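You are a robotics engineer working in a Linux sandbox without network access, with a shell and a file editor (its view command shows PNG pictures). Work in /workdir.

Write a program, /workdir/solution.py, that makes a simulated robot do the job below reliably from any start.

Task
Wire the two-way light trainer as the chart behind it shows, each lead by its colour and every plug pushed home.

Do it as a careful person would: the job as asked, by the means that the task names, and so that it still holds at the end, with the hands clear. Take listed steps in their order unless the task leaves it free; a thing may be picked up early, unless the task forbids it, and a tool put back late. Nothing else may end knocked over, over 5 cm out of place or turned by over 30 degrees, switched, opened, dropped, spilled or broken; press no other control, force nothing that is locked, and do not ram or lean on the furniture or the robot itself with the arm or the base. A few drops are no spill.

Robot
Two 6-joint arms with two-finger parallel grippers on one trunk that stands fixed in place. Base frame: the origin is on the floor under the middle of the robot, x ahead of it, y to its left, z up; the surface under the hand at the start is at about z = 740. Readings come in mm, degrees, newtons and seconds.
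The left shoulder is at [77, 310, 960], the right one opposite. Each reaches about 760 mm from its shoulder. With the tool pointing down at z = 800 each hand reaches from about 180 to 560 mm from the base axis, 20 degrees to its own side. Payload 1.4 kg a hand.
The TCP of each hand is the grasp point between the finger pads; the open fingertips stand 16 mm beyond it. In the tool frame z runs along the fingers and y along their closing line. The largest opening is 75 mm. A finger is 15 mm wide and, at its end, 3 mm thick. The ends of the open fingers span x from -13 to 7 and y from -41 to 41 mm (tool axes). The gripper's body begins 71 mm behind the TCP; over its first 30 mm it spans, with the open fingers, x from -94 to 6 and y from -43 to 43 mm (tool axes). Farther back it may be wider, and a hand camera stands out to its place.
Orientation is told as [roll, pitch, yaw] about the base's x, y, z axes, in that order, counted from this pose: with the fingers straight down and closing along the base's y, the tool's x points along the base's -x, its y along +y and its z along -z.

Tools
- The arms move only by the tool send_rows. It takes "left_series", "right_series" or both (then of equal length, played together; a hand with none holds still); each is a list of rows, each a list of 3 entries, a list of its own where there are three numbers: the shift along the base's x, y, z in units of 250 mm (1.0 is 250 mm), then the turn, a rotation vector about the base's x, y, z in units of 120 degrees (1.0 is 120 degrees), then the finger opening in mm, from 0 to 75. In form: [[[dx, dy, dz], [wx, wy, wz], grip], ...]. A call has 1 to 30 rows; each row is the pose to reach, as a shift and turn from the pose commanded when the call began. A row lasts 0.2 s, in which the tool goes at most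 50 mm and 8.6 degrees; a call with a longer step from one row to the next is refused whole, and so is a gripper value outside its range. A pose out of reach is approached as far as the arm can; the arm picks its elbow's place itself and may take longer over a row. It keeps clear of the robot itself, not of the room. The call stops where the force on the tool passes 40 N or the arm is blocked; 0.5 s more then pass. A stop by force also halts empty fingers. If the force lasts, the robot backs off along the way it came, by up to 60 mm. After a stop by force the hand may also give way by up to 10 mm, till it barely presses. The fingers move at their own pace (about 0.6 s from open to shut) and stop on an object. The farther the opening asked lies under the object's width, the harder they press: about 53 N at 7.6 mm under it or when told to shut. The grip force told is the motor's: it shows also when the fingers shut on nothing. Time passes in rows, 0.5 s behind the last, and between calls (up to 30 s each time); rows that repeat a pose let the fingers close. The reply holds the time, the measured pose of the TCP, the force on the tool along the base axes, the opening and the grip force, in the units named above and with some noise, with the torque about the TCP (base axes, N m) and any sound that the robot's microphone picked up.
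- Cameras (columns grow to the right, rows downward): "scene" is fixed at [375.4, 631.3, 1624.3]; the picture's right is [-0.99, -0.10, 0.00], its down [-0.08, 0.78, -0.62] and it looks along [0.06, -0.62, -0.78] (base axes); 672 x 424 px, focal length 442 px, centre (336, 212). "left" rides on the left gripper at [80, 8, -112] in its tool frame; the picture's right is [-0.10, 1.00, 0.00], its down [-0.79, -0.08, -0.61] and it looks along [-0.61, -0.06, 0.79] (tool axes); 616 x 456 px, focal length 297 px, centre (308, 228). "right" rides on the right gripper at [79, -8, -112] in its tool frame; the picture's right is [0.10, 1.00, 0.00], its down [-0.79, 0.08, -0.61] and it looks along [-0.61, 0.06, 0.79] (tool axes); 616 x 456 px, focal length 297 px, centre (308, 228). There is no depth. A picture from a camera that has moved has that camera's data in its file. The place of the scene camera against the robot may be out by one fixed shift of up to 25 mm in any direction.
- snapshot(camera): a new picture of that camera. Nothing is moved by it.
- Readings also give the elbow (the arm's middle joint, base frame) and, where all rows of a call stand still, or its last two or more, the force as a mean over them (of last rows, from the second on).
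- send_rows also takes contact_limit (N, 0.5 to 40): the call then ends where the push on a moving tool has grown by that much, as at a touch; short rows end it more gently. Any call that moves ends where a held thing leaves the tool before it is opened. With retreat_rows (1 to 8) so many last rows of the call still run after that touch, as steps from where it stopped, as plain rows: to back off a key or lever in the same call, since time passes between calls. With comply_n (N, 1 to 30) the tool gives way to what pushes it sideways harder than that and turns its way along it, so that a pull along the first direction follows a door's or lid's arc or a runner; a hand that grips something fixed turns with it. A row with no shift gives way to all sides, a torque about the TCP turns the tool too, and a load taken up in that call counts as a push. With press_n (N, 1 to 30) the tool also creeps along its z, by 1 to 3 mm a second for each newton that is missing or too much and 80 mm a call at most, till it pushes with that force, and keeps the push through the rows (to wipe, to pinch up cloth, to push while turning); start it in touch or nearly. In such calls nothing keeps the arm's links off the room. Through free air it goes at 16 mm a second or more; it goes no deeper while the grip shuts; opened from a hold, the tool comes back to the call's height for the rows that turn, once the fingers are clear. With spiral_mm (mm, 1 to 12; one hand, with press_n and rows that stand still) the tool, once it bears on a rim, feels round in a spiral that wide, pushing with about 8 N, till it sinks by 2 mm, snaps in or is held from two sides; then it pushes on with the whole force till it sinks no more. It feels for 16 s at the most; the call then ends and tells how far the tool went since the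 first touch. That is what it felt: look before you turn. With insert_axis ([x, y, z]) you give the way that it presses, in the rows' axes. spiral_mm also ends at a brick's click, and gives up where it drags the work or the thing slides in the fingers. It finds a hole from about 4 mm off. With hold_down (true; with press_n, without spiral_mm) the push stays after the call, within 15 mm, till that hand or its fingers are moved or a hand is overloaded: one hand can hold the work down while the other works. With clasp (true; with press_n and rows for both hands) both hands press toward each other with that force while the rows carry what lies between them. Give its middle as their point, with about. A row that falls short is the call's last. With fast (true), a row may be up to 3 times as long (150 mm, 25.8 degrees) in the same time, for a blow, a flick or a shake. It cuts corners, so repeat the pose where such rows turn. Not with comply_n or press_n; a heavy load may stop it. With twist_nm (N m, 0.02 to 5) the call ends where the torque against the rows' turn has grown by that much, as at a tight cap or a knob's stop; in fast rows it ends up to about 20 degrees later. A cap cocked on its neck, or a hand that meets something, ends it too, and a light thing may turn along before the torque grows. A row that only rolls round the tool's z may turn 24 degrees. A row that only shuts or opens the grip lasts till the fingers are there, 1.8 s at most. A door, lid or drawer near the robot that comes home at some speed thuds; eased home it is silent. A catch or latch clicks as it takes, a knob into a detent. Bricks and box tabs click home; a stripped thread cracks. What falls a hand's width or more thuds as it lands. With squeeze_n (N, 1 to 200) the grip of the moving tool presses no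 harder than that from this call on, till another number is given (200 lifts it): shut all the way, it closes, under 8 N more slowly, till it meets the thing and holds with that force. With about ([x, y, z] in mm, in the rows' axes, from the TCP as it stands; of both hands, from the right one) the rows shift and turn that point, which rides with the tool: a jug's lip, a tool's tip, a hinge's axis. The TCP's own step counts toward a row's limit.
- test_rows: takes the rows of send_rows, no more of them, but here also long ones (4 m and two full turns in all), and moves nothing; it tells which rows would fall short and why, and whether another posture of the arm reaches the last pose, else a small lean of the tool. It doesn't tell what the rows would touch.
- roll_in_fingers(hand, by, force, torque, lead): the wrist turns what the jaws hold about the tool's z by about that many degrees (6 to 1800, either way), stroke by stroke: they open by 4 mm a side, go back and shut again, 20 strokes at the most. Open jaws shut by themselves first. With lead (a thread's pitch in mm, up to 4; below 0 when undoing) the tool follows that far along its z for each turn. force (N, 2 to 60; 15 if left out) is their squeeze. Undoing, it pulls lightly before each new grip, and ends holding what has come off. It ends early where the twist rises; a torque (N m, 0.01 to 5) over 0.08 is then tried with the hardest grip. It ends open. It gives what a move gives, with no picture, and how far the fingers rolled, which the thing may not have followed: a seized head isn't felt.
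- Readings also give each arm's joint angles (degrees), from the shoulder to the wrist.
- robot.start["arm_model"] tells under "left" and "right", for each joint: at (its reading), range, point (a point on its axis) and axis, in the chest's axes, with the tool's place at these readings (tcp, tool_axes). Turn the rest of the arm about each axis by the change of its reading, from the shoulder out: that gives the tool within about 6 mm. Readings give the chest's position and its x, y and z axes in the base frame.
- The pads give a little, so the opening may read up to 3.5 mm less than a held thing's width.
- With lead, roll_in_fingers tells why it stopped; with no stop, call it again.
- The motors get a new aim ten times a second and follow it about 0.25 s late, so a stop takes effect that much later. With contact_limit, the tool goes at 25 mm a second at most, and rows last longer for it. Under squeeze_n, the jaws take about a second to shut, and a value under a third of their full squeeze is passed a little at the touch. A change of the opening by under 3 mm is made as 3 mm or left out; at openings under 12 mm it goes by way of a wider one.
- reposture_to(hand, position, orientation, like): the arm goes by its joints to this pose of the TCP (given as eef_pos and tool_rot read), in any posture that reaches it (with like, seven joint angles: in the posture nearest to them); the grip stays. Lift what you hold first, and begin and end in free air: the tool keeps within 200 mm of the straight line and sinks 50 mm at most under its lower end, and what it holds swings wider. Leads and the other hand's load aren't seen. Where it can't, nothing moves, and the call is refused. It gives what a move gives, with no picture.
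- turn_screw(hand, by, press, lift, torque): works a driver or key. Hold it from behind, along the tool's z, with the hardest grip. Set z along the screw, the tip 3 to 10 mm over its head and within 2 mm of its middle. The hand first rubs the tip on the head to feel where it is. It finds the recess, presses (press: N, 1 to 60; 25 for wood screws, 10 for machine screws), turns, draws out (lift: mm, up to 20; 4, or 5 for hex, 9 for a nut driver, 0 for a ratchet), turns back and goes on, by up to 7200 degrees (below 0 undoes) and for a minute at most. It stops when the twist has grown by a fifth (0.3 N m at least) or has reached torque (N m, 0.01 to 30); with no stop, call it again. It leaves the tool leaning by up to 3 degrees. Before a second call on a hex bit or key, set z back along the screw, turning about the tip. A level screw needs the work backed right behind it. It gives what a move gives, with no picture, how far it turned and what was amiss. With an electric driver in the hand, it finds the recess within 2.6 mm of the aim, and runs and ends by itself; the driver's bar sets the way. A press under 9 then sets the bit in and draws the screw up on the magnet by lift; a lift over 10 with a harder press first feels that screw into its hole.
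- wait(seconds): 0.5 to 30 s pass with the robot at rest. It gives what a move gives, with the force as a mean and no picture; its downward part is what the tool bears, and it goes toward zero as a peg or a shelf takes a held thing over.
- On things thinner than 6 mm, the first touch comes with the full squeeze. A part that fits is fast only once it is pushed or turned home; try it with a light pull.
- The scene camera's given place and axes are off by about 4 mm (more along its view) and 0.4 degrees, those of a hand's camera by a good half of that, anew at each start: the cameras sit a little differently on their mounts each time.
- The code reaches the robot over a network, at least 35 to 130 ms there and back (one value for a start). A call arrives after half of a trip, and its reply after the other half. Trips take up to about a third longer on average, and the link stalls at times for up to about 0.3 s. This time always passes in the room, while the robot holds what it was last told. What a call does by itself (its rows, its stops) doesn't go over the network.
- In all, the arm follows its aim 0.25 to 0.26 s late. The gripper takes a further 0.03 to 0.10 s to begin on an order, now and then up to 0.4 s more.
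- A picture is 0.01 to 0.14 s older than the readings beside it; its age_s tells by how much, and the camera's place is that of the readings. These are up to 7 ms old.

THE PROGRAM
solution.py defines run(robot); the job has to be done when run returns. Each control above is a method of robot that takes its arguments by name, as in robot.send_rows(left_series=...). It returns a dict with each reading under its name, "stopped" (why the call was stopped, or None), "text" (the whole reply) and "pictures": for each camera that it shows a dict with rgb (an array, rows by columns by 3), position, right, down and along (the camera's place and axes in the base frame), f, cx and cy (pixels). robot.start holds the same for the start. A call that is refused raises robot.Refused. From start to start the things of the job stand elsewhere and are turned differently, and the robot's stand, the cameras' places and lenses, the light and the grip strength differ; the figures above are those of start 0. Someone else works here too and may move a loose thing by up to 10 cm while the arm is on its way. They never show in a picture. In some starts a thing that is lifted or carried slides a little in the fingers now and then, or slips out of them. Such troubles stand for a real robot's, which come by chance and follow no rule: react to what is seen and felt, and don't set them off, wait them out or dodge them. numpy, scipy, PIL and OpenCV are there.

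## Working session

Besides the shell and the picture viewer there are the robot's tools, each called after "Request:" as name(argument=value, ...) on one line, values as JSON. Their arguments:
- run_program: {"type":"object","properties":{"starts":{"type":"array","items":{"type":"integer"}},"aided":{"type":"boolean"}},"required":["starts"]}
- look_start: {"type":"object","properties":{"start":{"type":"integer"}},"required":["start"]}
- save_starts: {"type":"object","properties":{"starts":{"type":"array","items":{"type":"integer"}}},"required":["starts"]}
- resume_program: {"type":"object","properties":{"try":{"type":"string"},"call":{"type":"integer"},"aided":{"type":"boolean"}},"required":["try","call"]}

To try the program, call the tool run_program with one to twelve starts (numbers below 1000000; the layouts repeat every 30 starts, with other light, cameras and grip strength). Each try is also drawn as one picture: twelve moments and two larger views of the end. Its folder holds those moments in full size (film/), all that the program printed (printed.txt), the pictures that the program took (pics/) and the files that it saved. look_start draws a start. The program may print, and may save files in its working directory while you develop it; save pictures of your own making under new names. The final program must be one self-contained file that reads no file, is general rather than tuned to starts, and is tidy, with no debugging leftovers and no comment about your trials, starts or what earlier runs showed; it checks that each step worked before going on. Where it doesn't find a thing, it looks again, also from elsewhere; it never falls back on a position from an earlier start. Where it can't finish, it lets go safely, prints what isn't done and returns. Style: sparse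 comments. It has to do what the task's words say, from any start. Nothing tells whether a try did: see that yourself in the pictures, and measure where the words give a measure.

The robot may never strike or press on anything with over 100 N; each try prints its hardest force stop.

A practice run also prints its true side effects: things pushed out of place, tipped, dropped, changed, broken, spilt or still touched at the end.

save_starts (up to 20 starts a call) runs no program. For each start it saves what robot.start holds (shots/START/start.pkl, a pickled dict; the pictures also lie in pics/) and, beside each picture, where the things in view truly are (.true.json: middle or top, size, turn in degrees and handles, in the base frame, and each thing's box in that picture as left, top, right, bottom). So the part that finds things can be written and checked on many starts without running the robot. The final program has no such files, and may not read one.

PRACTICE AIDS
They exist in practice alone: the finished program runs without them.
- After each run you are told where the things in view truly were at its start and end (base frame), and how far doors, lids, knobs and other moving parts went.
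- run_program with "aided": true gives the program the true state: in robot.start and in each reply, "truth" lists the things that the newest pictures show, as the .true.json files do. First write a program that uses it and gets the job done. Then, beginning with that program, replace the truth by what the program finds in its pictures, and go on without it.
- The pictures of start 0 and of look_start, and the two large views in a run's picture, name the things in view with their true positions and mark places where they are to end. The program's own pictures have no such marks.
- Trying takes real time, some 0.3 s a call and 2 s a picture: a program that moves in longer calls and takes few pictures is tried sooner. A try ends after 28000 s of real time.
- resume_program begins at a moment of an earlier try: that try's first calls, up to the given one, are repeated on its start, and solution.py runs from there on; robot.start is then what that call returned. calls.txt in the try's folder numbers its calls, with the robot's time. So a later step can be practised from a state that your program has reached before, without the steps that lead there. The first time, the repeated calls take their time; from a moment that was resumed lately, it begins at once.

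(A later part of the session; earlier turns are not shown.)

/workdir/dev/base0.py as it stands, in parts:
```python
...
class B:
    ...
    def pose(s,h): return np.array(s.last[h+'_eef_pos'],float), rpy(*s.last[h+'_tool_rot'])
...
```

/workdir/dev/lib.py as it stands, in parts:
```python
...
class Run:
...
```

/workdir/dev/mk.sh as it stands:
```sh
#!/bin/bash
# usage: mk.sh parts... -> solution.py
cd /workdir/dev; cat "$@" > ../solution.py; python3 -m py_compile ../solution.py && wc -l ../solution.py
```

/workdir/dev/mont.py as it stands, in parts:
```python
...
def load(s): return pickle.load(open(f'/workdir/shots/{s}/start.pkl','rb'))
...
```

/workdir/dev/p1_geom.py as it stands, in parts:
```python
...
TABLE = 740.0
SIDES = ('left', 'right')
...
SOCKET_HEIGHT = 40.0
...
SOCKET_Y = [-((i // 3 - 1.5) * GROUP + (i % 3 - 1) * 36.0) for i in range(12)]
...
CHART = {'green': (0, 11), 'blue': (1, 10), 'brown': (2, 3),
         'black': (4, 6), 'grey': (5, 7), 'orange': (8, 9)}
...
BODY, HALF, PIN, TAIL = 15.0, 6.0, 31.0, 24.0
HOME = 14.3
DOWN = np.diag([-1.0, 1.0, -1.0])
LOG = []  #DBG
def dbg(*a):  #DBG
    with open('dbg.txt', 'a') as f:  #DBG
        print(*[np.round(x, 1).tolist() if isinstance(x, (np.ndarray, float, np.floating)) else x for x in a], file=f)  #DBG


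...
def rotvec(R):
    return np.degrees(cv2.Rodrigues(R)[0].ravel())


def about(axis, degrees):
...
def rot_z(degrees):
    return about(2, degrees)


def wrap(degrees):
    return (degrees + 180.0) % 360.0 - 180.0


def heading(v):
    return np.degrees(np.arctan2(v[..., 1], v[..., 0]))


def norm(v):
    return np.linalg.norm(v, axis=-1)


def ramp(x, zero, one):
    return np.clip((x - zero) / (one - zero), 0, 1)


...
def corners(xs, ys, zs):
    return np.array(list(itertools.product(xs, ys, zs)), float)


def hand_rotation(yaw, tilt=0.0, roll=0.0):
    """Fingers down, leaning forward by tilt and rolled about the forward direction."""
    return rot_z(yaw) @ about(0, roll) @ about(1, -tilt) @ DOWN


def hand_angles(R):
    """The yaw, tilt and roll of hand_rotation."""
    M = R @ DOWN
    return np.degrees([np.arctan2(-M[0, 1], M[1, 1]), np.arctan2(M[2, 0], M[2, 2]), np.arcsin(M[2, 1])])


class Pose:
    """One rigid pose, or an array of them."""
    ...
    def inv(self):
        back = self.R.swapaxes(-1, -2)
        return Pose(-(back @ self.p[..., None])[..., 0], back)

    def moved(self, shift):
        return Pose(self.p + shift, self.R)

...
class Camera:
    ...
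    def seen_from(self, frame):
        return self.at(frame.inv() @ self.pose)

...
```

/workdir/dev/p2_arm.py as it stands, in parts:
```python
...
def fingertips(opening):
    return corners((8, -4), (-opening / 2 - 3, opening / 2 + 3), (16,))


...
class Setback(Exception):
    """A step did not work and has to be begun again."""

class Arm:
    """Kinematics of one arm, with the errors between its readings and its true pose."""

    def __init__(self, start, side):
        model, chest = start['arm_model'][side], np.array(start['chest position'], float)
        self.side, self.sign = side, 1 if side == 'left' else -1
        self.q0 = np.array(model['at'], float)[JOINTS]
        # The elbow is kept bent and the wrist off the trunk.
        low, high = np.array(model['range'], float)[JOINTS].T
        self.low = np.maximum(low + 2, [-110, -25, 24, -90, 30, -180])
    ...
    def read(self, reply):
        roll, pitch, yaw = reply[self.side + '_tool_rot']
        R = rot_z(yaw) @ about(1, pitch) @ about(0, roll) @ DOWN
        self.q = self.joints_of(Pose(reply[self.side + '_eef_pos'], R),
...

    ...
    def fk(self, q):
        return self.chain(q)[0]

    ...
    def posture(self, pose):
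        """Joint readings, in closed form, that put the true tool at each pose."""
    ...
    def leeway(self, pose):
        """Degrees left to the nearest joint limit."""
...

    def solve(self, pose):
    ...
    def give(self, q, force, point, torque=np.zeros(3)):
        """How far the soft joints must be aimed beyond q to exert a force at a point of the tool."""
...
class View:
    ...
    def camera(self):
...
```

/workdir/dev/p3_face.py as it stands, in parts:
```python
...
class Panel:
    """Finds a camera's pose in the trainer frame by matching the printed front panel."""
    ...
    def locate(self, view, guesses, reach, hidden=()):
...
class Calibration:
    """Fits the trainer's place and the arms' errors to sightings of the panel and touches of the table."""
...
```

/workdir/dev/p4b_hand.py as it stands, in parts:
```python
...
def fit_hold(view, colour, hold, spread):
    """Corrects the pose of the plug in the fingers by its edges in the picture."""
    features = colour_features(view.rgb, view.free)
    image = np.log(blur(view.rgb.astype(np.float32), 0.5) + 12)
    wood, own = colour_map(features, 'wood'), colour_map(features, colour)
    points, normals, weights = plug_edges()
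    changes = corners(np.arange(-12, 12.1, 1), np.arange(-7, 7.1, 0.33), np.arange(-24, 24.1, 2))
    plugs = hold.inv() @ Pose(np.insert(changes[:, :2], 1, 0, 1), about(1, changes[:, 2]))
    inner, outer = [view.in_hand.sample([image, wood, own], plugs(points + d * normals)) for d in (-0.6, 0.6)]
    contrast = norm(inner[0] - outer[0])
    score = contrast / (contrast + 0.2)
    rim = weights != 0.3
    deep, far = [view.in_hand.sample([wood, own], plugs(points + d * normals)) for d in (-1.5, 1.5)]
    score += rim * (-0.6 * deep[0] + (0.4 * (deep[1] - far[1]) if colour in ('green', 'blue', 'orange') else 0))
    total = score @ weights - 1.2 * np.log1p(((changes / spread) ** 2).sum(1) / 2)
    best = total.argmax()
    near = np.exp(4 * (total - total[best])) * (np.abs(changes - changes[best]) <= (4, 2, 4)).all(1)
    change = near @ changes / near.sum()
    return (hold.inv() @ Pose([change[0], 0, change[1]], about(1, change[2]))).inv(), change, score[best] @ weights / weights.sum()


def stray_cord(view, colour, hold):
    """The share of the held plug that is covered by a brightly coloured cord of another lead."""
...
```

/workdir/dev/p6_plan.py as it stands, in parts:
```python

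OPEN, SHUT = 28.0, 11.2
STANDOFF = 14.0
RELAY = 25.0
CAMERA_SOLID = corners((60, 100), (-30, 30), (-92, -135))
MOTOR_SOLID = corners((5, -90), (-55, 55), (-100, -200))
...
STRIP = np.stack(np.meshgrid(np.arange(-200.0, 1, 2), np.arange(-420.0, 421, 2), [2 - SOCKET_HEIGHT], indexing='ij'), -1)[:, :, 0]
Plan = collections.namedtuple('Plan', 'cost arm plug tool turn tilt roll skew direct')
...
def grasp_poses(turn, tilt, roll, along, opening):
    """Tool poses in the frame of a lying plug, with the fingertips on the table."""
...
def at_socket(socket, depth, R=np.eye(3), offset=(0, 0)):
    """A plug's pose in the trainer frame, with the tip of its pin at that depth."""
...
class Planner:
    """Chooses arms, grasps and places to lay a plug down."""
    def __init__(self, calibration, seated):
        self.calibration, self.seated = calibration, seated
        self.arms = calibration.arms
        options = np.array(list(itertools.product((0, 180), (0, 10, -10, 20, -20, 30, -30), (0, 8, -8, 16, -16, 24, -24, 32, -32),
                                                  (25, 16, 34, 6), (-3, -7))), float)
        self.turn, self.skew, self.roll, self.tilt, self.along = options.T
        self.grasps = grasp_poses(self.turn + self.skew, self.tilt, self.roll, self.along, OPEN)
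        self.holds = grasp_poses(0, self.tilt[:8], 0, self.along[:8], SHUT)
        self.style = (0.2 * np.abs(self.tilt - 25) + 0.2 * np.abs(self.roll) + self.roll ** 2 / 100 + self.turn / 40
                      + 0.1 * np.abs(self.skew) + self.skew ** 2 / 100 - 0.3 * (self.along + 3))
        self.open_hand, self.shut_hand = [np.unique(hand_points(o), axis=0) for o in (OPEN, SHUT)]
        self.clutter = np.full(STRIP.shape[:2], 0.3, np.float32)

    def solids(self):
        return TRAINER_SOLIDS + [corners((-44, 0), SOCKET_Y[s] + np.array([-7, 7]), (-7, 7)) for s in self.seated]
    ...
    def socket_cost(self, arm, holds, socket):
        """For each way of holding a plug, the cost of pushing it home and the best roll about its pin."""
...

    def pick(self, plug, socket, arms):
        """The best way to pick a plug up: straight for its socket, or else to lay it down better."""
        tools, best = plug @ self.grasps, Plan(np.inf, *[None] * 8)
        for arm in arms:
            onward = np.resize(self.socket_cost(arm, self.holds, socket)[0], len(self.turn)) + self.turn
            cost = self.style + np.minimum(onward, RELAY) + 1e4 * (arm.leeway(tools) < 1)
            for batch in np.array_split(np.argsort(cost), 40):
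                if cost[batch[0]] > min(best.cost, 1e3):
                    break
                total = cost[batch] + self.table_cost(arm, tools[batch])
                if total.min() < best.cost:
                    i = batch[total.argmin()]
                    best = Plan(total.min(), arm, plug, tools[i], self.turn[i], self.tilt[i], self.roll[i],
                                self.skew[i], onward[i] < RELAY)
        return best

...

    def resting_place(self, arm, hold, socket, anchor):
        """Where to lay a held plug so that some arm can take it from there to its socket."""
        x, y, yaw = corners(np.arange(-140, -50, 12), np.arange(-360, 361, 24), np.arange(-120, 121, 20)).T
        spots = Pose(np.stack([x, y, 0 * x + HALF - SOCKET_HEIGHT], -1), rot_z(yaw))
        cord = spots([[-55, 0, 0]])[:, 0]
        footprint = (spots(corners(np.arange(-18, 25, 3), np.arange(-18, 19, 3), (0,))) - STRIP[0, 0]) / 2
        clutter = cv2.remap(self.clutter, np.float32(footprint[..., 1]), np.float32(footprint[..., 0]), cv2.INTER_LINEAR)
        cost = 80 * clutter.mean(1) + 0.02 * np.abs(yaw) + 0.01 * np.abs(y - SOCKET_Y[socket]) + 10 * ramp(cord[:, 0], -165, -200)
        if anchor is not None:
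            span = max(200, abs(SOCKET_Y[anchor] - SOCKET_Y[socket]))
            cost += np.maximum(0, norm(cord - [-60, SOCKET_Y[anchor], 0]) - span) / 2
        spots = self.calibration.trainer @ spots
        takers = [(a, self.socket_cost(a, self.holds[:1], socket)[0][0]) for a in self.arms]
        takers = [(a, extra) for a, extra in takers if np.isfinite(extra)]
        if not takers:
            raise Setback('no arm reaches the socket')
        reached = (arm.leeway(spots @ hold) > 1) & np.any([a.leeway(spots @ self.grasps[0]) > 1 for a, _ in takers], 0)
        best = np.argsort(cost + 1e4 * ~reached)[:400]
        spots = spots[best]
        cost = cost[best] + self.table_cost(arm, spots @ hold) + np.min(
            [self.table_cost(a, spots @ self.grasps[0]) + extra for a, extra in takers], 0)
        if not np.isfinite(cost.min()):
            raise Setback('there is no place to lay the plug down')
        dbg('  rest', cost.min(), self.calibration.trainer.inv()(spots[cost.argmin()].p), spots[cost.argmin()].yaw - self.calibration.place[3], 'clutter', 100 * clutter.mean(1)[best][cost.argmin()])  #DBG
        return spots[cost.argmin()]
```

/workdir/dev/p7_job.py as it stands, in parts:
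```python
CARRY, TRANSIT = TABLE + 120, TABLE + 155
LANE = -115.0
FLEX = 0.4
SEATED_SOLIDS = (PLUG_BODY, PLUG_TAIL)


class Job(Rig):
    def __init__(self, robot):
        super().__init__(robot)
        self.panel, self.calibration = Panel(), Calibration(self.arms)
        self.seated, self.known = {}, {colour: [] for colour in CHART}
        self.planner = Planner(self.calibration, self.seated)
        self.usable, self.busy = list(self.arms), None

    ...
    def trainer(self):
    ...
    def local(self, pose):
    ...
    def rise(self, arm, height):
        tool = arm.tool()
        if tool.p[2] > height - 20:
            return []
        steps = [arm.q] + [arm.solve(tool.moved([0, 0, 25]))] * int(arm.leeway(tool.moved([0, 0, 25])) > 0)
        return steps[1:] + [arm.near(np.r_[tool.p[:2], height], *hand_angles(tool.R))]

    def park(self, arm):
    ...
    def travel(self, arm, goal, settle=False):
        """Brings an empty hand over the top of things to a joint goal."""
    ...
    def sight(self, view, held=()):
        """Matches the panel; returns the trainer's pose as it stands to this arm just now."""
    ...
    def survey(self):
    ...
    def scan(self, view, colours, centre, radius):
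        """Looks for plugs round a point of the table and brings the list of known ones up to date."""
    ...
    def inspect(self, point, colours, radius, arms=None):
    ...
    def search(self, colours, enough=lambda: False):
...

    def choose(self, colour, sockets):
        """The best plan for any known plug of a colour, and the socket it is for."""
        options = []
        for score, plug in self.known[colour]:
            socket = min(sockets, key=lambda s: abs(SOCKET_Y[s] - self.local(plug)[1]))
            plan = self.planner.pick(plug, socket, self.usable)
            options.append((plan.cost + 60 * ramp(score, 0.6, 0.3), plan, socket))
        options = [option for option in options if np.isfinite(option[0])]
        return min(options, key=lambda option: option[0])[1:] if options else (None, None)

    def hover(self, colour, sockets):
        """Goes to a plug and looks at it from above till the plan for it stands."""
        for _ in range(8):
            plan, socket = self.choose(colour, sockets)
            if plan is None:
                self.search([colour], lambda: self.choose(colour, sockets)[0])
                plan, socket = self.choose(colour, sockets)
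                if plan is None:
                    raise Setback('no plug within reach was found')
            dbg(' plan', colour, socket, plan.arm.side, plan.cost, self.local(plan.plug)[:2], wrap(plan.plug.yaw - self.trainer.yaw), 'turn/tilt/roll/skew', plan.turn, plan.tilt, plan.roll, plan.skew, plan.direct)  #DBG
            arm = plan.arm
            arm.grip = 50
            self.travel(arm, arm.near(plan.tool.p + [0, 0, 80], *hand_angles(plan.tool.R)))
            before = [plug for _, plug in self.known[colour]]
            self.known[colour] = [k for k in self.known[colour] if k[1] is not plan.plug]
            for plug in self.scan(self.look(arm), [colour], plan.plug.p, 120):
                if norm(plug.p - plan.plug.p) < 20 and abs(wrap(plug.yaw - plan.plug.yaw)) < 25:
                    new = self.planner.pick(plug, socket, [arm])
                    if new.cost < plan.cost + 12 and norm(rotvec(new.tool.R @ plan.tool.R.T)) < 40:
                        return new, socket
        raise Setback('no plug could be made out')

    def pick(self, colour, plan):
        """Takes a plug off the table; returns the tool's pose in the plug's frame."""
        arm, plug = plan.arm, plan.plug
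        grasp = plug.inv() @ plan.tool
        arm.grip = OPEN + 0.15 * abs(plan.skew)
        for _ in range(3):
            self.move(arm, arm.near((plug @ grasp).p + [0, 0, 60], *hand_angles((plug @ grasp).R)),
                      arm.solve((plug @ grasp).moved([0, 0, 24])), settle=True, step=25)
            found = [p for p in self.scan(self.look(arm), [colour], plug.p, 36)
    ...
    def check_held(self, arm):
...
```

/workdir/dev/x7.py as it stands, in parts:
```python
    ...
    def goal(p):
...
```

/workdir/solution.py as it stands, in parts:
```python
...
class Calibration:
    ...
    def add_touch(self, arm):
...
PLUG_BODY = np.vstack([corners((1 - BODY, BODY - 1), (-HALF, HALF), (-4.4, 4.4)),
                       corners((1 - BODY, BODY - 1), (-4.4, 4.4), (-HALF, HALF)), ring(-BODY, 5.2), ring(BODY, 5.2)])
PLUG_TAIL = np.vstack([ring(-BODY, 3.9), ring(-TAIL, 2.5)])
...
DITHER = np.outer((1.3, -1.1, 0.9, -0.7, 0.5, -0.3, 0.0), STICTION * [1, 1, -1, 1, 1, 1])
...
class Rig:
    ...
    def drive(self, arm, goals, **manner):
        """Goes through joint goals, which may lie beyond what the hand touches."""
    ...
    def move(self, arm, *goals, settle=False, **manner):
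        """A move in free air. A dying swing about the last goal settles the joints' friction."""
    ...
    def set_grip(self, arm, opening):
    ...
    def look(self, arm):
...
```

View /workdir/dev/t.png

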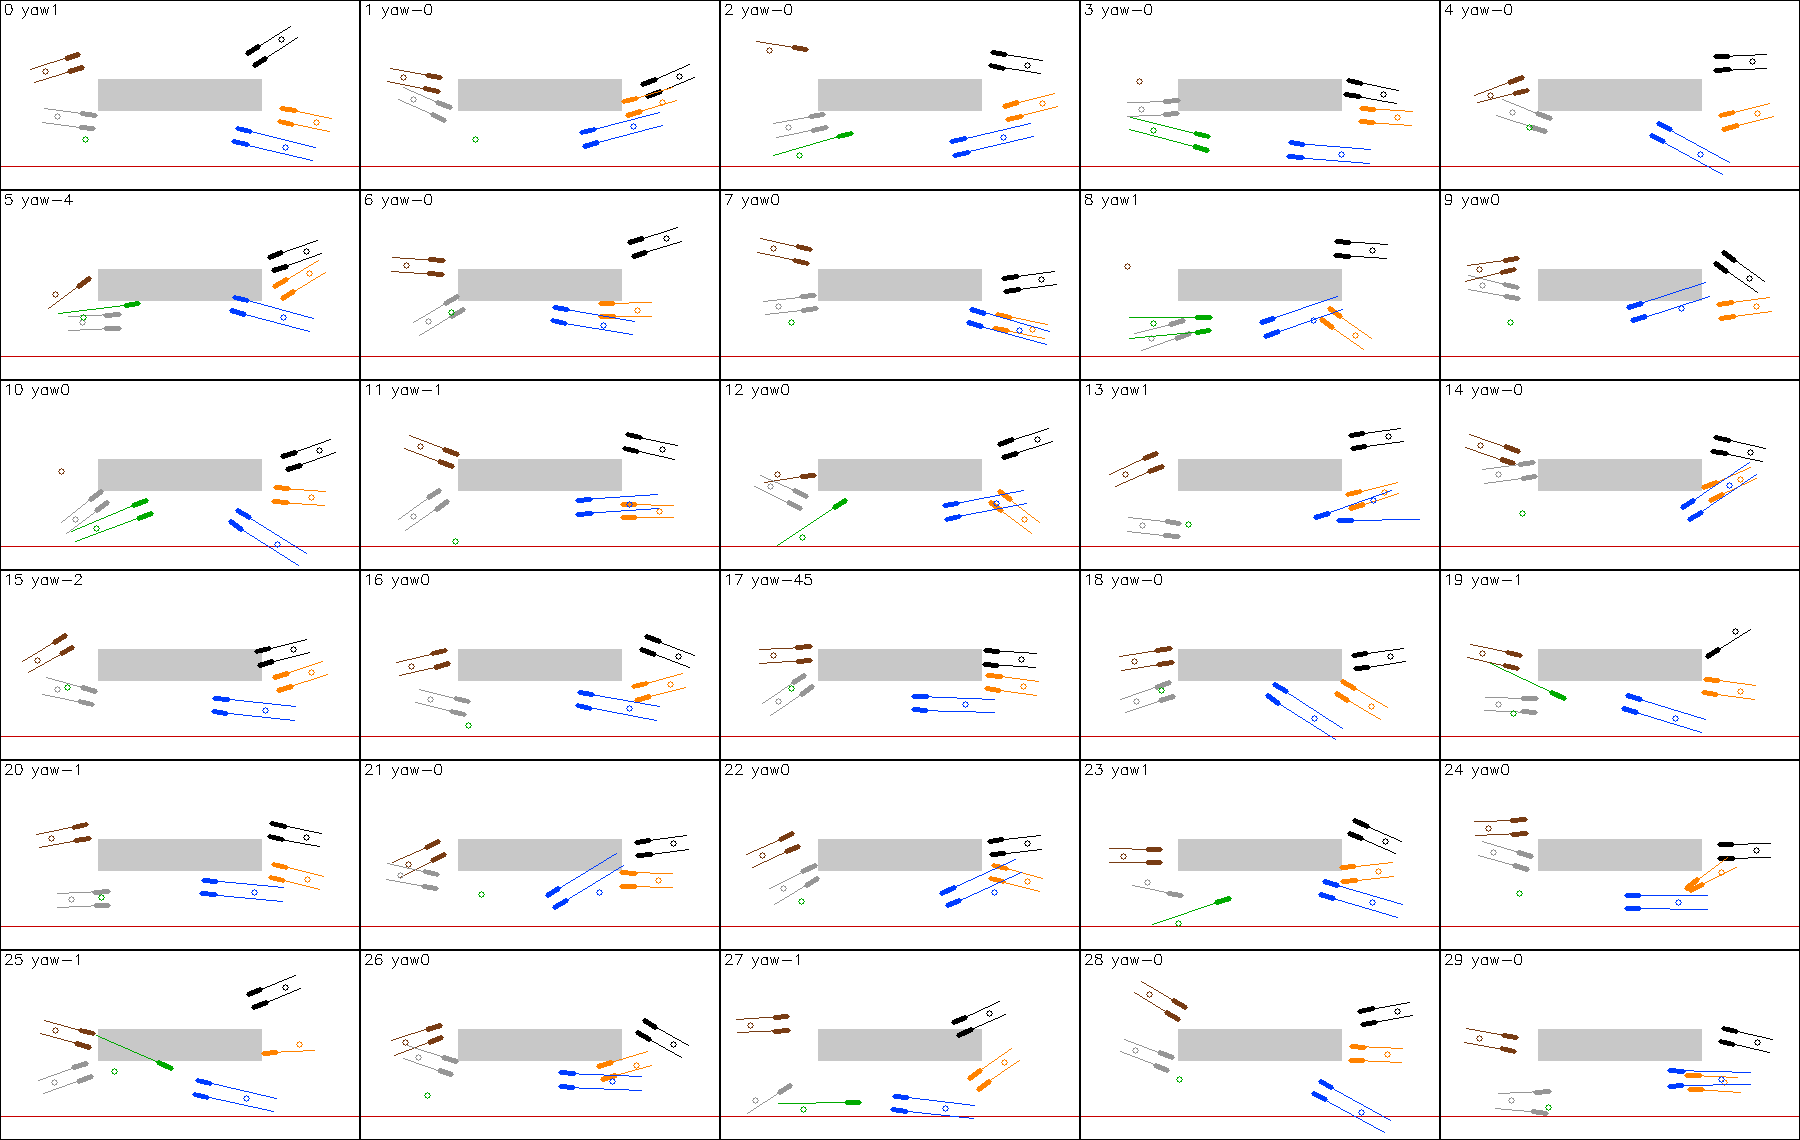

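```bash
cd /workdir/dev; python3 - <<'E'
s=open('p1_geom.py').read()
s=s.replace("LOG = []  #DBG\n","LOG, LIMIT = [], 1250  #DBG\n")
open('p1_geom.py','w').write(s)

s=open('p6_plan.py').read()
s=s.replace("OPEN, SHUT = 28.0, 11.2","OPEN, SHUT = 26.0, 11.2")
s=s.replace('''    def pick(self, plug, socket, arms):
        """The best way to pick a plug up: straight for its socket, or else to lay it down better."""
        tools, best = plug @ self.grasps, Plan(np.inf, *[None] * 8)
        for arm in arms:
            onward = np.resize(self.socket_cost(arm, self.holds, socket)[0], len(self.turn)) + self.turn
            cost = self.style + np.minimum(onward, RELAY) + 1e4 * (arm.leeway(tools) < 1)
''','''    def pick(self, plug, socket, arms):
        """The best way to pick a plug up: straight for its socket, or else to lay it down better."""
        tools, best = plug @ self.grasps, Plan(np.inf, *[None] * 8)
        for arm in arms:
            onward = np.resize(self.socket_cost(arm, self.holds, socket)[0], len(self.turn)) + self.turn
            cost = self.style + np.minimum(onward, RELAY) + 1e4 * (arm.leeway(tools) < 1)
            for failed in self.failures:
                if norm(failed.plug.p - plug.p) < 15:
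                    cost += 6 + 12 * ramp(np.abs(self.skew - failed.skew) + np.abs(self.roll - failed.roll), 25, 0)
''')
s=s.replace('''        self.clutter = np.full(STRIP.shape[:2], 0.3, np.float32)
''','''        self.clutter = np.full(STRIP.shape[:2], 0.3, np.float32)
        self.failures = []
''')
s=s.replace('''    def resting_place(self, arm, hold, socket, anchor):
        """Where to lay a held plug so that some arm can take it from there to its socket."""
        x, y, yaw = corners(np.arange(-140, -50, 12), np.arange(-360, 361, 24), np.arange(-120, 121, 20)).T
''','''    def resting_place(self, arm, hold, socket, anchor, nearby):
        """Where to lay a held plug so that some arm can take it from there to its socket."""
        x, y, yaw = corners(np.arange(-140, -50, 12), np.arange(-360, 361, 18), np.arange(-120, 121, 20)).T
''')
s=s.replace('''        spots = self.calibration.trainer @ spots
        takers''','''        spots = self.calibration.trainer @ spots
        if nearby:
            cost += 0.15 * np.abs(norm((spots.p - arm.tool().p)[:, :2]) - 45)
        takers''')
s=s.replace('''        reached = (arm.leeway(spots @ hold) > 1) & np.any([a.leeway(spots @ self.grasps[0]) > 1 for a, _ in takers], 0)
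''','''        if nearby:
            takers.append((arm, RELAY))
        reached = (arm.leeway(spots @ hold) > 1) & np.any([a.leeway(spots @ self.grasps[0]) > 1 for a, _ in takers], 0)
''')
s=s.rstrip('\n')+'''


class Approach:
    """A held plug in front of its socket."""

    def __init__(self, arm, frame, hold, socket, roll):
        self.arm, self.frame, self.hold, self.socket, self.roll = arm, frame, hold, socket, roll

    def tool(self, depth, offset=(0, 0)):
        return self.frame @ at_socket(self.socket, depth, about(0, self.roll), offset) @ self.hold

    def aim(self, depth, force=0.0, offset=(0, 0), torque=(0, 0)):
        """Joint goal that pushes with a force; it bears down a little, as the tip rises under load."""
        q = self.arm.solve(self.tool(depth, offset))
        return q + self.arm.give(q, self.frame.R @ [force, 0, -0.15 * force], self.hold.inv()([PIN, 0, 0]),
                                 self.frame.R @ [0, *torque])

    def push(self, force, torque=(0, 0)):
        return self.aim(HOME + FLEX * force, force, torque=torque)

    def tip(self):
        return (self.frame.inv() @ self.arm.tool() @ self.hold.inv())([PIN, 0, 0]) - [0, SOCKET_Y[self.socket], 0]

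    def most_force(self):
        """The hardest push that the wrist bears in this posture."""
        rest, loaded = self.aim(HOME), self.aim(HOME, 1)
        return min(32, 26 / np.abs(loaded - rest).max(), 178 / norm(self.arm.fk(loaded).p - self.arm.fk(rest).p))
'''
s=s.replace("STANDOFF = 14.0\n","STANDOFF = 14.0\nFLEX = 0.4\n")
open('p6_plan.py','w').write(s)

s=open('p7_job.py').read()
head=s[:s.index("    def choose(self")]
head=head.replace("FLEX = 0.4\n","")
head=head.replace("SEATED_SOLIDS = (PLUG_BODY, PLUG_TAIL)\n","SEATED_SOLIDS = (PLUG_BODY, PLUG_TAIL)\nWIGGLE = 0.3 * np.array([(0, 0), (1, 0), (1, 0), (-1, 0), (-1, 0), (0, 1), (0, 1), (0, -1), (0, -1), (0, 0)])\n")
head=head.replace("        self.seated, self.known = {}, {colour: [] for colour in CHART}\n","        self.seated, self.loose, self.known = {}, {}, {colour: [] for colour in CHART}\n")
head=head.replace('''        steps = [arm.q] + [arm.solve(tool.moved([0, 0, 25]))] * int(arm.leeway(tool.moved([0, 0, 25])) > 0)
        return steps[1:] + [arm.near(np.r_[tool.p[:2], height], *hand_angles(tool.R))]
''','''        straight = [arm.solve(pose) for pose in [tool.moved([0, 0, 25])] if arm.leeway(pose) > 0]
        return straight + [arm.near(np.r_[tool.p[:2], height], *hand_angles(tool.R))]
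''')
body='''    def choose(self, colour, sockets):
        """The best plan for any known plug of a colour, and the socket it is for."""
        options = []
        for score, plug in self.known[colour]:
            socket = min(sockets, key=lambda s: abs(SOCKET_Y[s] - self.local(plug)[1]))
            plan = self.planner.pick(plug, socket, self.usable)
            options.append((plan.cost + 60 * ramp(score, 0.6, 0.3), plan, socket))
        options = [option for option in options if np.isfinite(option[0])]
        return min(options, key=lambda option: option[0])[1:] if options else (None, None)

    def hover(self, colour, sockets):
        """Goes to a plug and looks at it from above till the plan for it stands."""
        for _ in range(6):
            plan, socket = self.choose(colour, sockets)
            if plan is None:
                self.search([colour], lambda: self.choose(colour, sockets)[0])
                plan, socket = self.choose(colour, sockets)
                if plan is None:
                    raise Lost('no plug within reach was found')
            dbg(' plan', colour, socket, plan.arm.side, plan.cost, self.local(plan.plug)[:2], wrap(plan.plug.yaw - self.trainer.yaw), 'turn/tilt/roll/skew', plan.turn, plan.tilt, plan.roll, plan.skew, plan.direct)  #DBG
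            arm = plan.arm
            arm.grip = 50
            self.travel(arm, arm.near(plan.tool.p + [0, 0, 80], *hand_angles(plan.tool.R)))
            self.known[colour] = [k for k in self.known[colour] if k[1] is not plan.plug]
            for plug in self.scan(self.look(arm), [colour], plan.plug.p, 120):
                if norm(plug.p - plan.plug.p) < 20 and abs(wrap(plug.yaw - plan.plug.yaw)) < 25:
                    new = self.planner.pick(plug, socket, [arm])
                    if new.cost < plan.cost + 12 and norm(rotvec(new.tool.R @ plan.tool.R.T)) < 40:
                        return new, socket
        raise Setback('no plug could be made out')

    def pick(self, colour, plan):
        """Shuts the fingers on a lying plug; returns the tool's pose in the plug's frame."""
        arm, plug = plan.arm, plan.plug
        grasp = plug.inv() @ plan.tool
        arm.grip = OPEN + 0.15 * abs(plan.skew)
        goals = [arm.near(plan.tool.p + [0, 0, 60], *hand_angles(plan.tool.R))]
        for _ in range(3):
            self.move(arm, *goals, arm.solve((plug @ grasp).moved([0, 0, 24])), settle=True, step=25)
            found = [p for p in self.scan(self.look(arm), [colour], plug.p, 36)
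                     if norm(p.p - plug.p) < 14 and abs(wrap(p.yaw - plug.yaw)) < 20]
            if not found:
                raise Setback('the plug is not where it was')
            plug, goals = found[0], []
            if norm((arm.tool().p - (plug @ grasp).p)[:2]) < 7:
                break
        gap = self.set_down(arm, plug @ grasp)
        touch = arm.tool()
        dbg('  touch', plug.inv()(touch.p) - grasp.p, 'gap', gap, 'F', arm.force)  #DBG
        if gap > 6.5:
            raise Setback('the fingers stand on something')
        if abs(gap) < 3:
            self.calibration.add_touch(arm)
        self.set_grip(arm, 0)
        dbg('  grip', arm.opening, arm.tool().p - touch.p)  #DBG
        self.check_held(arm)
        self.known[colour] = [k for k in self.known[colour] if norm(k[1].p - plug.p) > 15]
        return grasp_poses(plan.turn, plan.tilt, 0, plug.inv()(arm.tool()([2, 0, 16]))[0], SHUT)

    def set_down(self, arm, tool):
        """Lowers the fingertips gently onto the table; returns how far above it they seem to be."""
        above, q = arm.solve(tool.moved([0, 0, 6])), arm.solve(tool.moved([0, 0, -2]))
        press = q + arm.give(q, np.array([0, 0, -3.0]), [8, 0, 16])
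        if self.drive(arm, [above, *np.linspace(above, press, 5)[1:]], 0.8 * DITHER[2:], step=12):
            raise Setback('the hand met something on its way down')
        return arm.tool()(fingertips(arm.opening))[:, 2].min() - TABLE

    def lift(self, arm, hold, colour, anchor):
        """Raises a gripped plug a little and checks how it sits in the fingers."""
        tool = arm.tool()
        self.tow(arm, arm.near(tool.p + [0, 0, 45] + 10 * self.slack(tool, anchor), *hand_angles(tool.R)))
        view = self.look(arm)
        view.entry['hold'] = (hold.p, hold.R); view.entry['colour'] = colour  #DBG
        dbg('  lifted', view.n, arm.opening, 'stray', 100 * float(stray_cord(view, colour, hold)))  #DBG
        if arm.opening > 12.8:
            raise Setback('the grip is not clean')
        if abs(hand_angles(hold.R)[0]) > 90:
            return hold
        if stray_cord(view, colour, hold) > 0.07:
            raise Setback('another cord is between the fingers')
        return self.sighted_hold(view, colour, hold)

    def sighted_hold(self, view, colour, hold):
        hold, change, quality = fit_hold(view, colour, hold, np.array([2.5, 0.8, 2.5]))
        dbg('   hold', change, int(100 * quality))  #DBG
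        return hold

    def slack(self, tool, anchor):
        """The way in which a lead with one plug in its socket slackens."""
        if anchor is None:
            return np.zeros(3)
        return rot_z(heading(self.trainer([-60, SOCKET_Y[anchor], 0]) - tool.p))[:, 0]

    def carry(self, arm, goal, anchor):
        """Brings the held plug round the trainer's corner and along its front, to above a pose."""
        tool, target = arm.tool(), self.trainer.inv()(goal.p)
        yaw, tilt, _ = hand_angles(tool.R)
        here = self.trainer.inv()(tool.p + 20 * self.slack(tool, anchor))[:2]
        stops = [here]
        if here[0] > -50 and abs(here[1]) > 250:
            side = np.sign(here[1]) * max(abs(here[1]), 335)
            stops += [(here[0], side), (LANE - 20 * (anchor is None), side)]
        elif here[0] > -70:
            stops.append((LANE + 20, here[1]))
        last = np.array([min(target[0], LANE + 20), target[1]])
        if norm(last - stops[-1]) > 150:
            stops.append(0.4 * np.array(stops[-1]) + 0.6 * last)
        goals = [arm.near(np.r_[self.trainer([x, y, 0])[:2], CARRY], yaw, tilt) for x, y in stops]
        self.tow(arm, *goals, arm.near(np.r_[self.trainer([*last, 0])[:2], CARRY], *hand_angles(goal.R)))

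    def lay_down(self, arm, hold, colour, socket, anchor, nearby=False):
        spot = self.planner.resting_place(arm, hold, socket, anchor, nearby)
        tool = spot @ hold
        if nearby and norm((tool.p - arm.tool().p)[:2]) < 100 and self.local(arm.tool())[0] < -50:
            self.tow(arm, arm.near(np.r_[tool.p[:2], max(arm.tool().p[2], tool.p[2] + 40)], *hand_angles(tool.R)))
        else:
            self.carry(arm, tool, anchor)
        self.tow(arm, arm.solve(tool.moved([0, 0, 24])))
        self.set_down(arm, tool)
        self.known[colour].append((1.0, arm.tool() @ hold.inv()))
        self.let_go(arm)

    def let_go(self, arm):
        self.set_grip(arm, 25)
        self.move(arm, *self.rise(arm, arm.tool().p[2] + 70), step=20)

    def insert(self, way, colour):
        """Feels for the socket with the pin and starts the plug in."""
        arm = way.arm
        above = way.tool(-30, (0, 35))
        self.tow(arm, arm.near(above.p, *hand_angles(above.R)), way.aim(-STANDOFF - 4))
        for radius in (3.0, 5.0, 7.0):
            for _ in range(3):
                self.move(arm, way.aim(-STANDOFF), settle=True, step=20)
                dbg('  before', way.tip())  #DBG
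                if norm(way.tip() + [STANDOFF, 0, 0]) < 5:
                    break
            self.check_held(arm)
            view = self.look(arm)
            view.entry['hold'] = (way.hold.p, way.hold.R); view.entry['socket'] = way.socket; view.entry['colour'] = colour  #DBG
            way.hold = self.sighted_hold(view, colour, way.hold)
            plug = self.trainer.inv() @ arm.tool() @ way.hold.inv()
            way.frame = self.sight(view, [plug(solid) for solid in SEATED_SOLIDS]) or self.trainer
            dbg('  seen', way.tip(), self.true_plug(view, way.socket))  #DBG
            self.snapped = False
            turns = np.arange(int(4 * radius))
            spiral = np.linspace(radius, 1, len(turns))[:, None] * rot_z(50 * turns)[:, :2, 0]
            goals = [way.aim(-6), way.aim(-2), way.aim(1)] + [way.aim(3, 2.5, offset) for offset in spiral]
            goals = [goal + 0.6 * (-1) ** i * DITHER[0] for i, goal in enumerate(goals)]
            stopped = self.drive(arm, goals + [way.aim(4, 3)])
            met = way.tip()[0]
            dbg('   met', way.tip(), 'F', arm.force @ way.frame.R)  #DBG
            stopped = stopped or self.drive(arm, [way.aim(met + 6, 8), way.aim(met + 9, 12)], [np.zeros(6)], step=25)
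            dbg('   tried', way.tip(), 'F', arm.force @ way.frame.R)  #DBG
            self.check_held(arm)
            if self.snapped or not stopped and way.tip()[0] - 12 * FLEX + max(0, way.tip()[0] - met - 4) > 3.5:
                return
            self.look(arm)  #DBG
            self.drive(arm, [way.aim(0), way.aim(-8)], step=20)
        raise Setback('the pin does not find the socket')

    def press(self, way):
        """Pushes a plug ever harder till it snaps home, then lets go of it."""
        arm, most = way.arm, way.most_force()
        for force in np.minimum((17, 22, 27, 32), most):
            if self.snapped:
                break
            stopped = self.drive(arm, [way.push(force, torque) for torque in WIGGLE], step=25)
            dbg('   push', force, way.tip(), 'F', arm.force @ way.frame.R, self.snapped)  #DBG
            if stopped:
                break
        depth = HOME if self.snapped else min(way.tip()[0] - FLEX * norm(arm.force), HOME)
        self.drive(arm, [way.aim(depth + 2, min(5, norm(arm.force))), way.aim(depth)], 0.55 * DITHER[1:], step=25)
        dbg('   eased', way.tip(), 'F', arm.force @ way.frame.R)  #DBG
        depth = way.tip()[0]
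        if not self.snapped and depth < 3 and arm.opening > 9.5:
            self.drive(arm, [way.aim(-5), way.aim(-STANDOFF)], step=15)
            raise Setback('the plug has not gone in')
        self.loose.pop(way.socket, None)
        if not self.snapped:
            self.loose[way.socket] = depth
        self.seated[way.socket] = next(c for c in CHART if way.socket in CHART[c])
        self.let_go(arm)

    def press_again(self, socket):
        """Takes hold of a plug that is not yet home, with the hand leaning further for a harder push."""
        tilts = np.array([46, 38, 30])
        holds = grasp_poses(0, tilts, 0, 0 * tilts - 2, SHUT).moved([0, 0, -1.5])
        options = [(cost - tilts[i], arm, holds[i], roll) for arm in self.usable
                   for i, (cost, roll) in enumerate(zip(*self.planner.socket_cost(arm, holds, socket)))]
        cost, arm, hold, roll = min(options, key=lambda option: option[0])
        if not np.isfinite(cost):
            raise Setback('no arm reaches the socket')
        way, depth = Approach(arm, self.trainer, hold, socket, roll), self.loose[socket]
        dbg('== again', socket, arm.side, cost, depth, way.most_force(), self.reply['clock'])  #DBG
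        arm.grip = OPEN
        self.travel(arm, way.aim(depth, offset=(0, 26)), settle=True)
        way.frame = self.sight(self.look(arm)) or self.trainer
        self.move(arm, way.aim(depth), settle=True, step=12)
        self.set_grip(arm, 0)
        self.look(arm)  #DBG
        if arm.opening < 9.5:
            del self.seated[socket], self.loose[socket]
            raise Setback('the plug has left its socket')
        self.snapped = False
        self.press(way)

    def true_plug(self, view, socket):  #DBG
        near = [t for t in view.truth or [] if 'plug' in t['name'] and norm(np.array(t['centre']) - view.arm.tool().p) < 35]  #DBG
        return [(np.round(self.trainer.inv()(np.array(t['centre'], float)) - [0, SOCKET_Y[socket], 0], 1).tolist(), round(wrap(t['yaw'] + 90 - self.trainer.yaw)), t['tilt']) for t in near]  #DBG

    def plug_in(self, colour):
        """Moves one plug of a lead a step on: into its socket, or to a place from where that can be done."""
        sockets = [s for s in CHART[colour] if s not in self.seated]
        anchor = next((s for s in CHART[colour] if s in self.seated), None)
        plan, socket = self.hover(colour, sockets)
        self.planner.failures.append(plan)
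        arm, hold = plan.arm, self.pick(colour, plan)
        try:
            hold = self.lift(arm, hold, colour, anchor)
            (cost,), (roll,) = self.planner.socket_cost(arm, hold[None], socket)
            if plan.turn or not plan.direct and cost >= RELAY or not np.isfinite(cost):
                return self.lay_down(arm, hold, colour, socket, anchor)
            way = Approach(arm, self.trainer, hold, socket, roll)
            self.carry(arm, way.tool(-STANDOFF), anchor)
            self.insert(way, colour)
            self.press(way)
        except Setback as setback:
            dbg('  setback with plug:', setback)  #DBG
            if arm.grip == 0 and arm.opening > 9.5:
                self.lay_down(arm, hold, colour, socket, anchor, nearby=True)
            raise
        self.planner.failures.clear()
        self.known[colour] = [(0.7 * score, plug) for score, plug in self.known[colour]]
        if anchor is None:
            arm.grip = 75
            y = SOCKET_Y[socket] + np.clip(self.local(plan.plug)[1] - SOCKET_Y[socket], -120, 120)
            self.inspect(self.trainer([-95, y, HALF - SOCKET_HEIGHT]), [colour], 250, [arm])

    def recover(self):
        """Lets go of what is held, from low over the table where that is free, and draws the hand up."""
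        arm = self.busy
        tool = arm.tool()
        x, y, _ = self.local(tool)
        if arm.grip == 0 and arm.opening > 9.5 and tool.p[2] > TABLE + 35 and (-170 < x < -55 or x > -170 and abs(y) > 310):
            self.drive(arm, [arm.near(np.r_[tool.p[:2], TABLE + 28], *hand_angles(tool.R))], step=15)
        if arm.grip < 25:
            self.set_grip(arm, 25)
        self.drive(arm, self.rise(arm, TRANSIT) or [arm.cmd], step=20)

    def attempt(self, step, *arguments):
        """Returns False where trying again at once is of no use."""
        try:
            step(*arguments)
        except Setback as setback:
            dbg('  SETBACK', setback)  #DBG
            self.recover()
            return not isinstance(setback, Lost)
        return True

    def review(self):
        for group in range(4):
            y = SOCKET_Y[3 * group + 1]
            tool = self.trainer @ Pose([-35, y, 88], hand_rotation(0, 22))
            arm = max(self.usable, key=lambda a: min(a.leeway(tool), 15) + (a is self.busy))
            arm.grip = 75
            self.travel(arm, arm.near(tool.p, *hand_angles(tool.R)))
            view = self.look(arm)
            self.sight(view)

    def urgency(self, colour):
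        first, second = CHART[colour]
        return -max(second - first, 4), min([self.local(plug)[0] for _, plug in self.known[colour]] + [500])

    def missing(self):
        return [socket for socket in range(12) if socket not in self.seated or socket in self.loose]

    def wire(self):
        self.survey()
        for _ in range(3):
            for colour in sorted(CHART, key=self.urgency):
                for _ in range(7):
                    if all(socket in self.seated for socket in CHART[colour]):
                        break
                    dbg('==', colour, self.reply['clock'], sorted(self.seated))  #DBG
                    if not self.attempt(self.plug_in, colour):
                        break
                    for socket in set(self.loose) & set(CHART[colour]):
                        self.attempt(self.press_again, socket)
            self.attempt(self.review)
            if not self.missing():
                return


def run(robot):
    job = Job(robot)
    try:
        job.attempt(job.wire)
        for arm in job.arms:
            job.attempt(job.park, arm)
    except Exception:  #DBG
        traceback.print_exc(); dbg(traceback.format_exc())  #DBG
    pickle.dump((LOG, {**robot.start, 'pictures': {k: {**p, 'rgb': None} for k, p in robot.start['pictures'].items()}}), open('log.pkl', 'wb'))  #DBG
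    import resource; dbg('END', job.reply['clock'], job.missing(), 'MB', resource.getrusage(0).ru_maxrss // 1024, 'cpu', time.process_time())  #DBG
    missing = [f'{colour} to socket {socket + 1}' for colour in CHART for socket in CHART[colour] if socket in job.missing()]
    print('Not done: ' + ', '.join(missing) if missing else 'All plugs are home.')
'''
open('p7_job.py','w').write(head+body)
s=open('p2_arm.py').read()
s=s.replace('''class Arm:
''','''class Lost(Setback):
    """A thing was not found."""


class Arm:
''')
open('p2_arm.py','w').write(s)
E
sed -i 's/cat "$@"/cat p[1-9]*_*.py/' mk.sh; ./mk.sh; python3 -m pyflakes ../solution.py 2>&1 | head; sed -n 1,20p p7_job.py
```

```text
1445 ../solution.py
python3.13: No module named pyflakes


CARRY, TRANSIT = TABLE + 120, TABLE + 155
LANE = -115.0
SEATED_SOLIDS = (PLUG_BODY, PLUG_TAIL)
WIGGLE = 0.3 * np.array([(0, 0), (1, 0), (1, 0), (-1, 0), (-1, 0), (0, 1), (0, 1), (0, -1), (0, -1), (0, 0)])


class Job(Rig):
    def __init__(self, robot):
        super().__init__(robot)
        self.panel, self.calibration = Panel(), Calibration(self.arms)
        self.seated, self.loose, self.known = {}, {}, {colour: [] for colour in CHART}
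        self.planner = Planner(self.calibration, self.seated)
        self.usable, self.busy = list(self.arms), None

    @property
    def trainer(self):
        return self.calibration.trainer
```

```bash
cd /workdir/dev; cat > t_x.py <<'E'
import resource
mb=lambda:resource.getrusage(0).ru_maxrss//1024
exec(open('lib.py').read()); print('import',mb())
r=Run('014_start16'); print(mb())
P=Panel(); print('panel',mb())
v=r.view(21); t0=time.time(); P.locate(v,[v.camera.seen_from(v.trainer)],(14,14)); print('locate',mb(),time.time()-t0)
fit_hold(v,'green',Pose(*v.entry['hold']),np.array([2.5,.8,2.5])); print('hold',mb())
arms=[r.arms[s] for s in SIDES]; cal=Calibration(arms); cal.place=v.entry['place']; pl=Planner(cal,{0:'green'})
t0=time.time(); plan=pl.pick(cal.trainer@Pose([-20,-300,-34],rot_z(100)),9,arms); print('plan',mb(),time.time()-t0,plan.cost)
hold=grasp_poses(0,25,0,-3,SHUT)
t0=time.time(); pl.resting_place(arms[1],hold,9,None,True); print('rest',mb(),time.time()-t0)
for a in arms:
  for s in (0,3,6,9,11):
    tilts=np.array([46,38,30]); holds=grasp_poses(0,tilts,0,0*tilts-2,SHUT).moved([0,0,-1.5])
    c,ro=pl.socket_cost(a,holds,s)
    try: print(a.side,s,c,[round(Approach(a,cal.trainer,h,s,0).most_force()) for h in (hold,holds[0],holds[1])])
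    except Setback: pass
E
python3 t_x.py
```

```text
import 93
99
panel 123
locate 138 0.1569223403930664
hold 209
plan 209 0.022696256637573242 7.380526713120498
rest 209 0.5072414875030518
left 0 [0. 0. 0.] [25, 30, 28]
left 3 [0. 0. 0.] [29, 32, 32]
left 6 [0.1 0.  0. ] [30, 32, 32]
right 3 [0. 0. 0.] [30, 32, 32]
right 6 [0. 0. 0.] [27, 32, 30]
right 9 [1.6 0.  0. ] [24, 28, 26]
right 11 [3.1 0.  0. ] [23, 27, 26]
```

```bash
cd /workdir/dev; python3 - <<'E'
s=open('p6_plan.py').read()
s=s.replace('''        rest, loaded = self.aim(HOME), self.aim(HOME, 1)
        return min(32, 26 / np.abs(loaded - rest).max(), 178 / norm(self.arm.fk(loaded).p - self.arm.fk(rest).p))
''','''        return min(32, 26 / np.abs(self.aim(HOME, 1) - self.aim(HOME)).max())
''')
open('p6_plan.py','w').write(s)
s=open('p4b_hand.py').read()
s=s.replace("corners(np.arange(-12, 12.1, 1), np.arange(-7, 7.1, 0.33), np.arange(-24, 24.1, 2))","corners(np.arange(-10, 10.1, 1), np.arange(-5, 5.1, 1 / 3), np.arange(-14, 14.1, 2))")
open('p4b_hand.py','w').write(s)
s=open('p1_geom.py').read()
if 'setNumThreads' not in s: s=s.replace("LOG, LIMIT = [], 1250  #DBG\n","LOG, LIMIT = [], 1250  #DBG\ncv2.setNumThreads(1)  #DBG\n")
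open('p1_geom.py','w').write(s)
E
./mk.sh; python3 t_x.py | head -20; rm -f an3.pkl tv0.pkl; df -h /workdir | tail -1
```

```text
1445 ../solution.py
import 94
99
panel 123
locate 138 0.19339752197265625
hold 154
plan 154 0.026558637619018555 7.380526713120498
rest 159 0.7008163928985596
left 0 [0. 0. 0.] [25, 32, 29]
left 3 [0. 0. 0.] [29, 32, 32]
left 6 [0.1 0.  0. ] [32, 32, 32]
right 3 [0. 0. 0.] [31, 32, 32]
right 6 [0. 0. 0.] [27, 32, 31]
right 9 [1.6 0.  0. ] [24, 31, 27]
right 11 [3.1 0.  0. ] [23, 30, 27]
/dev/vda        252G  2.1G   80G   3% /
```

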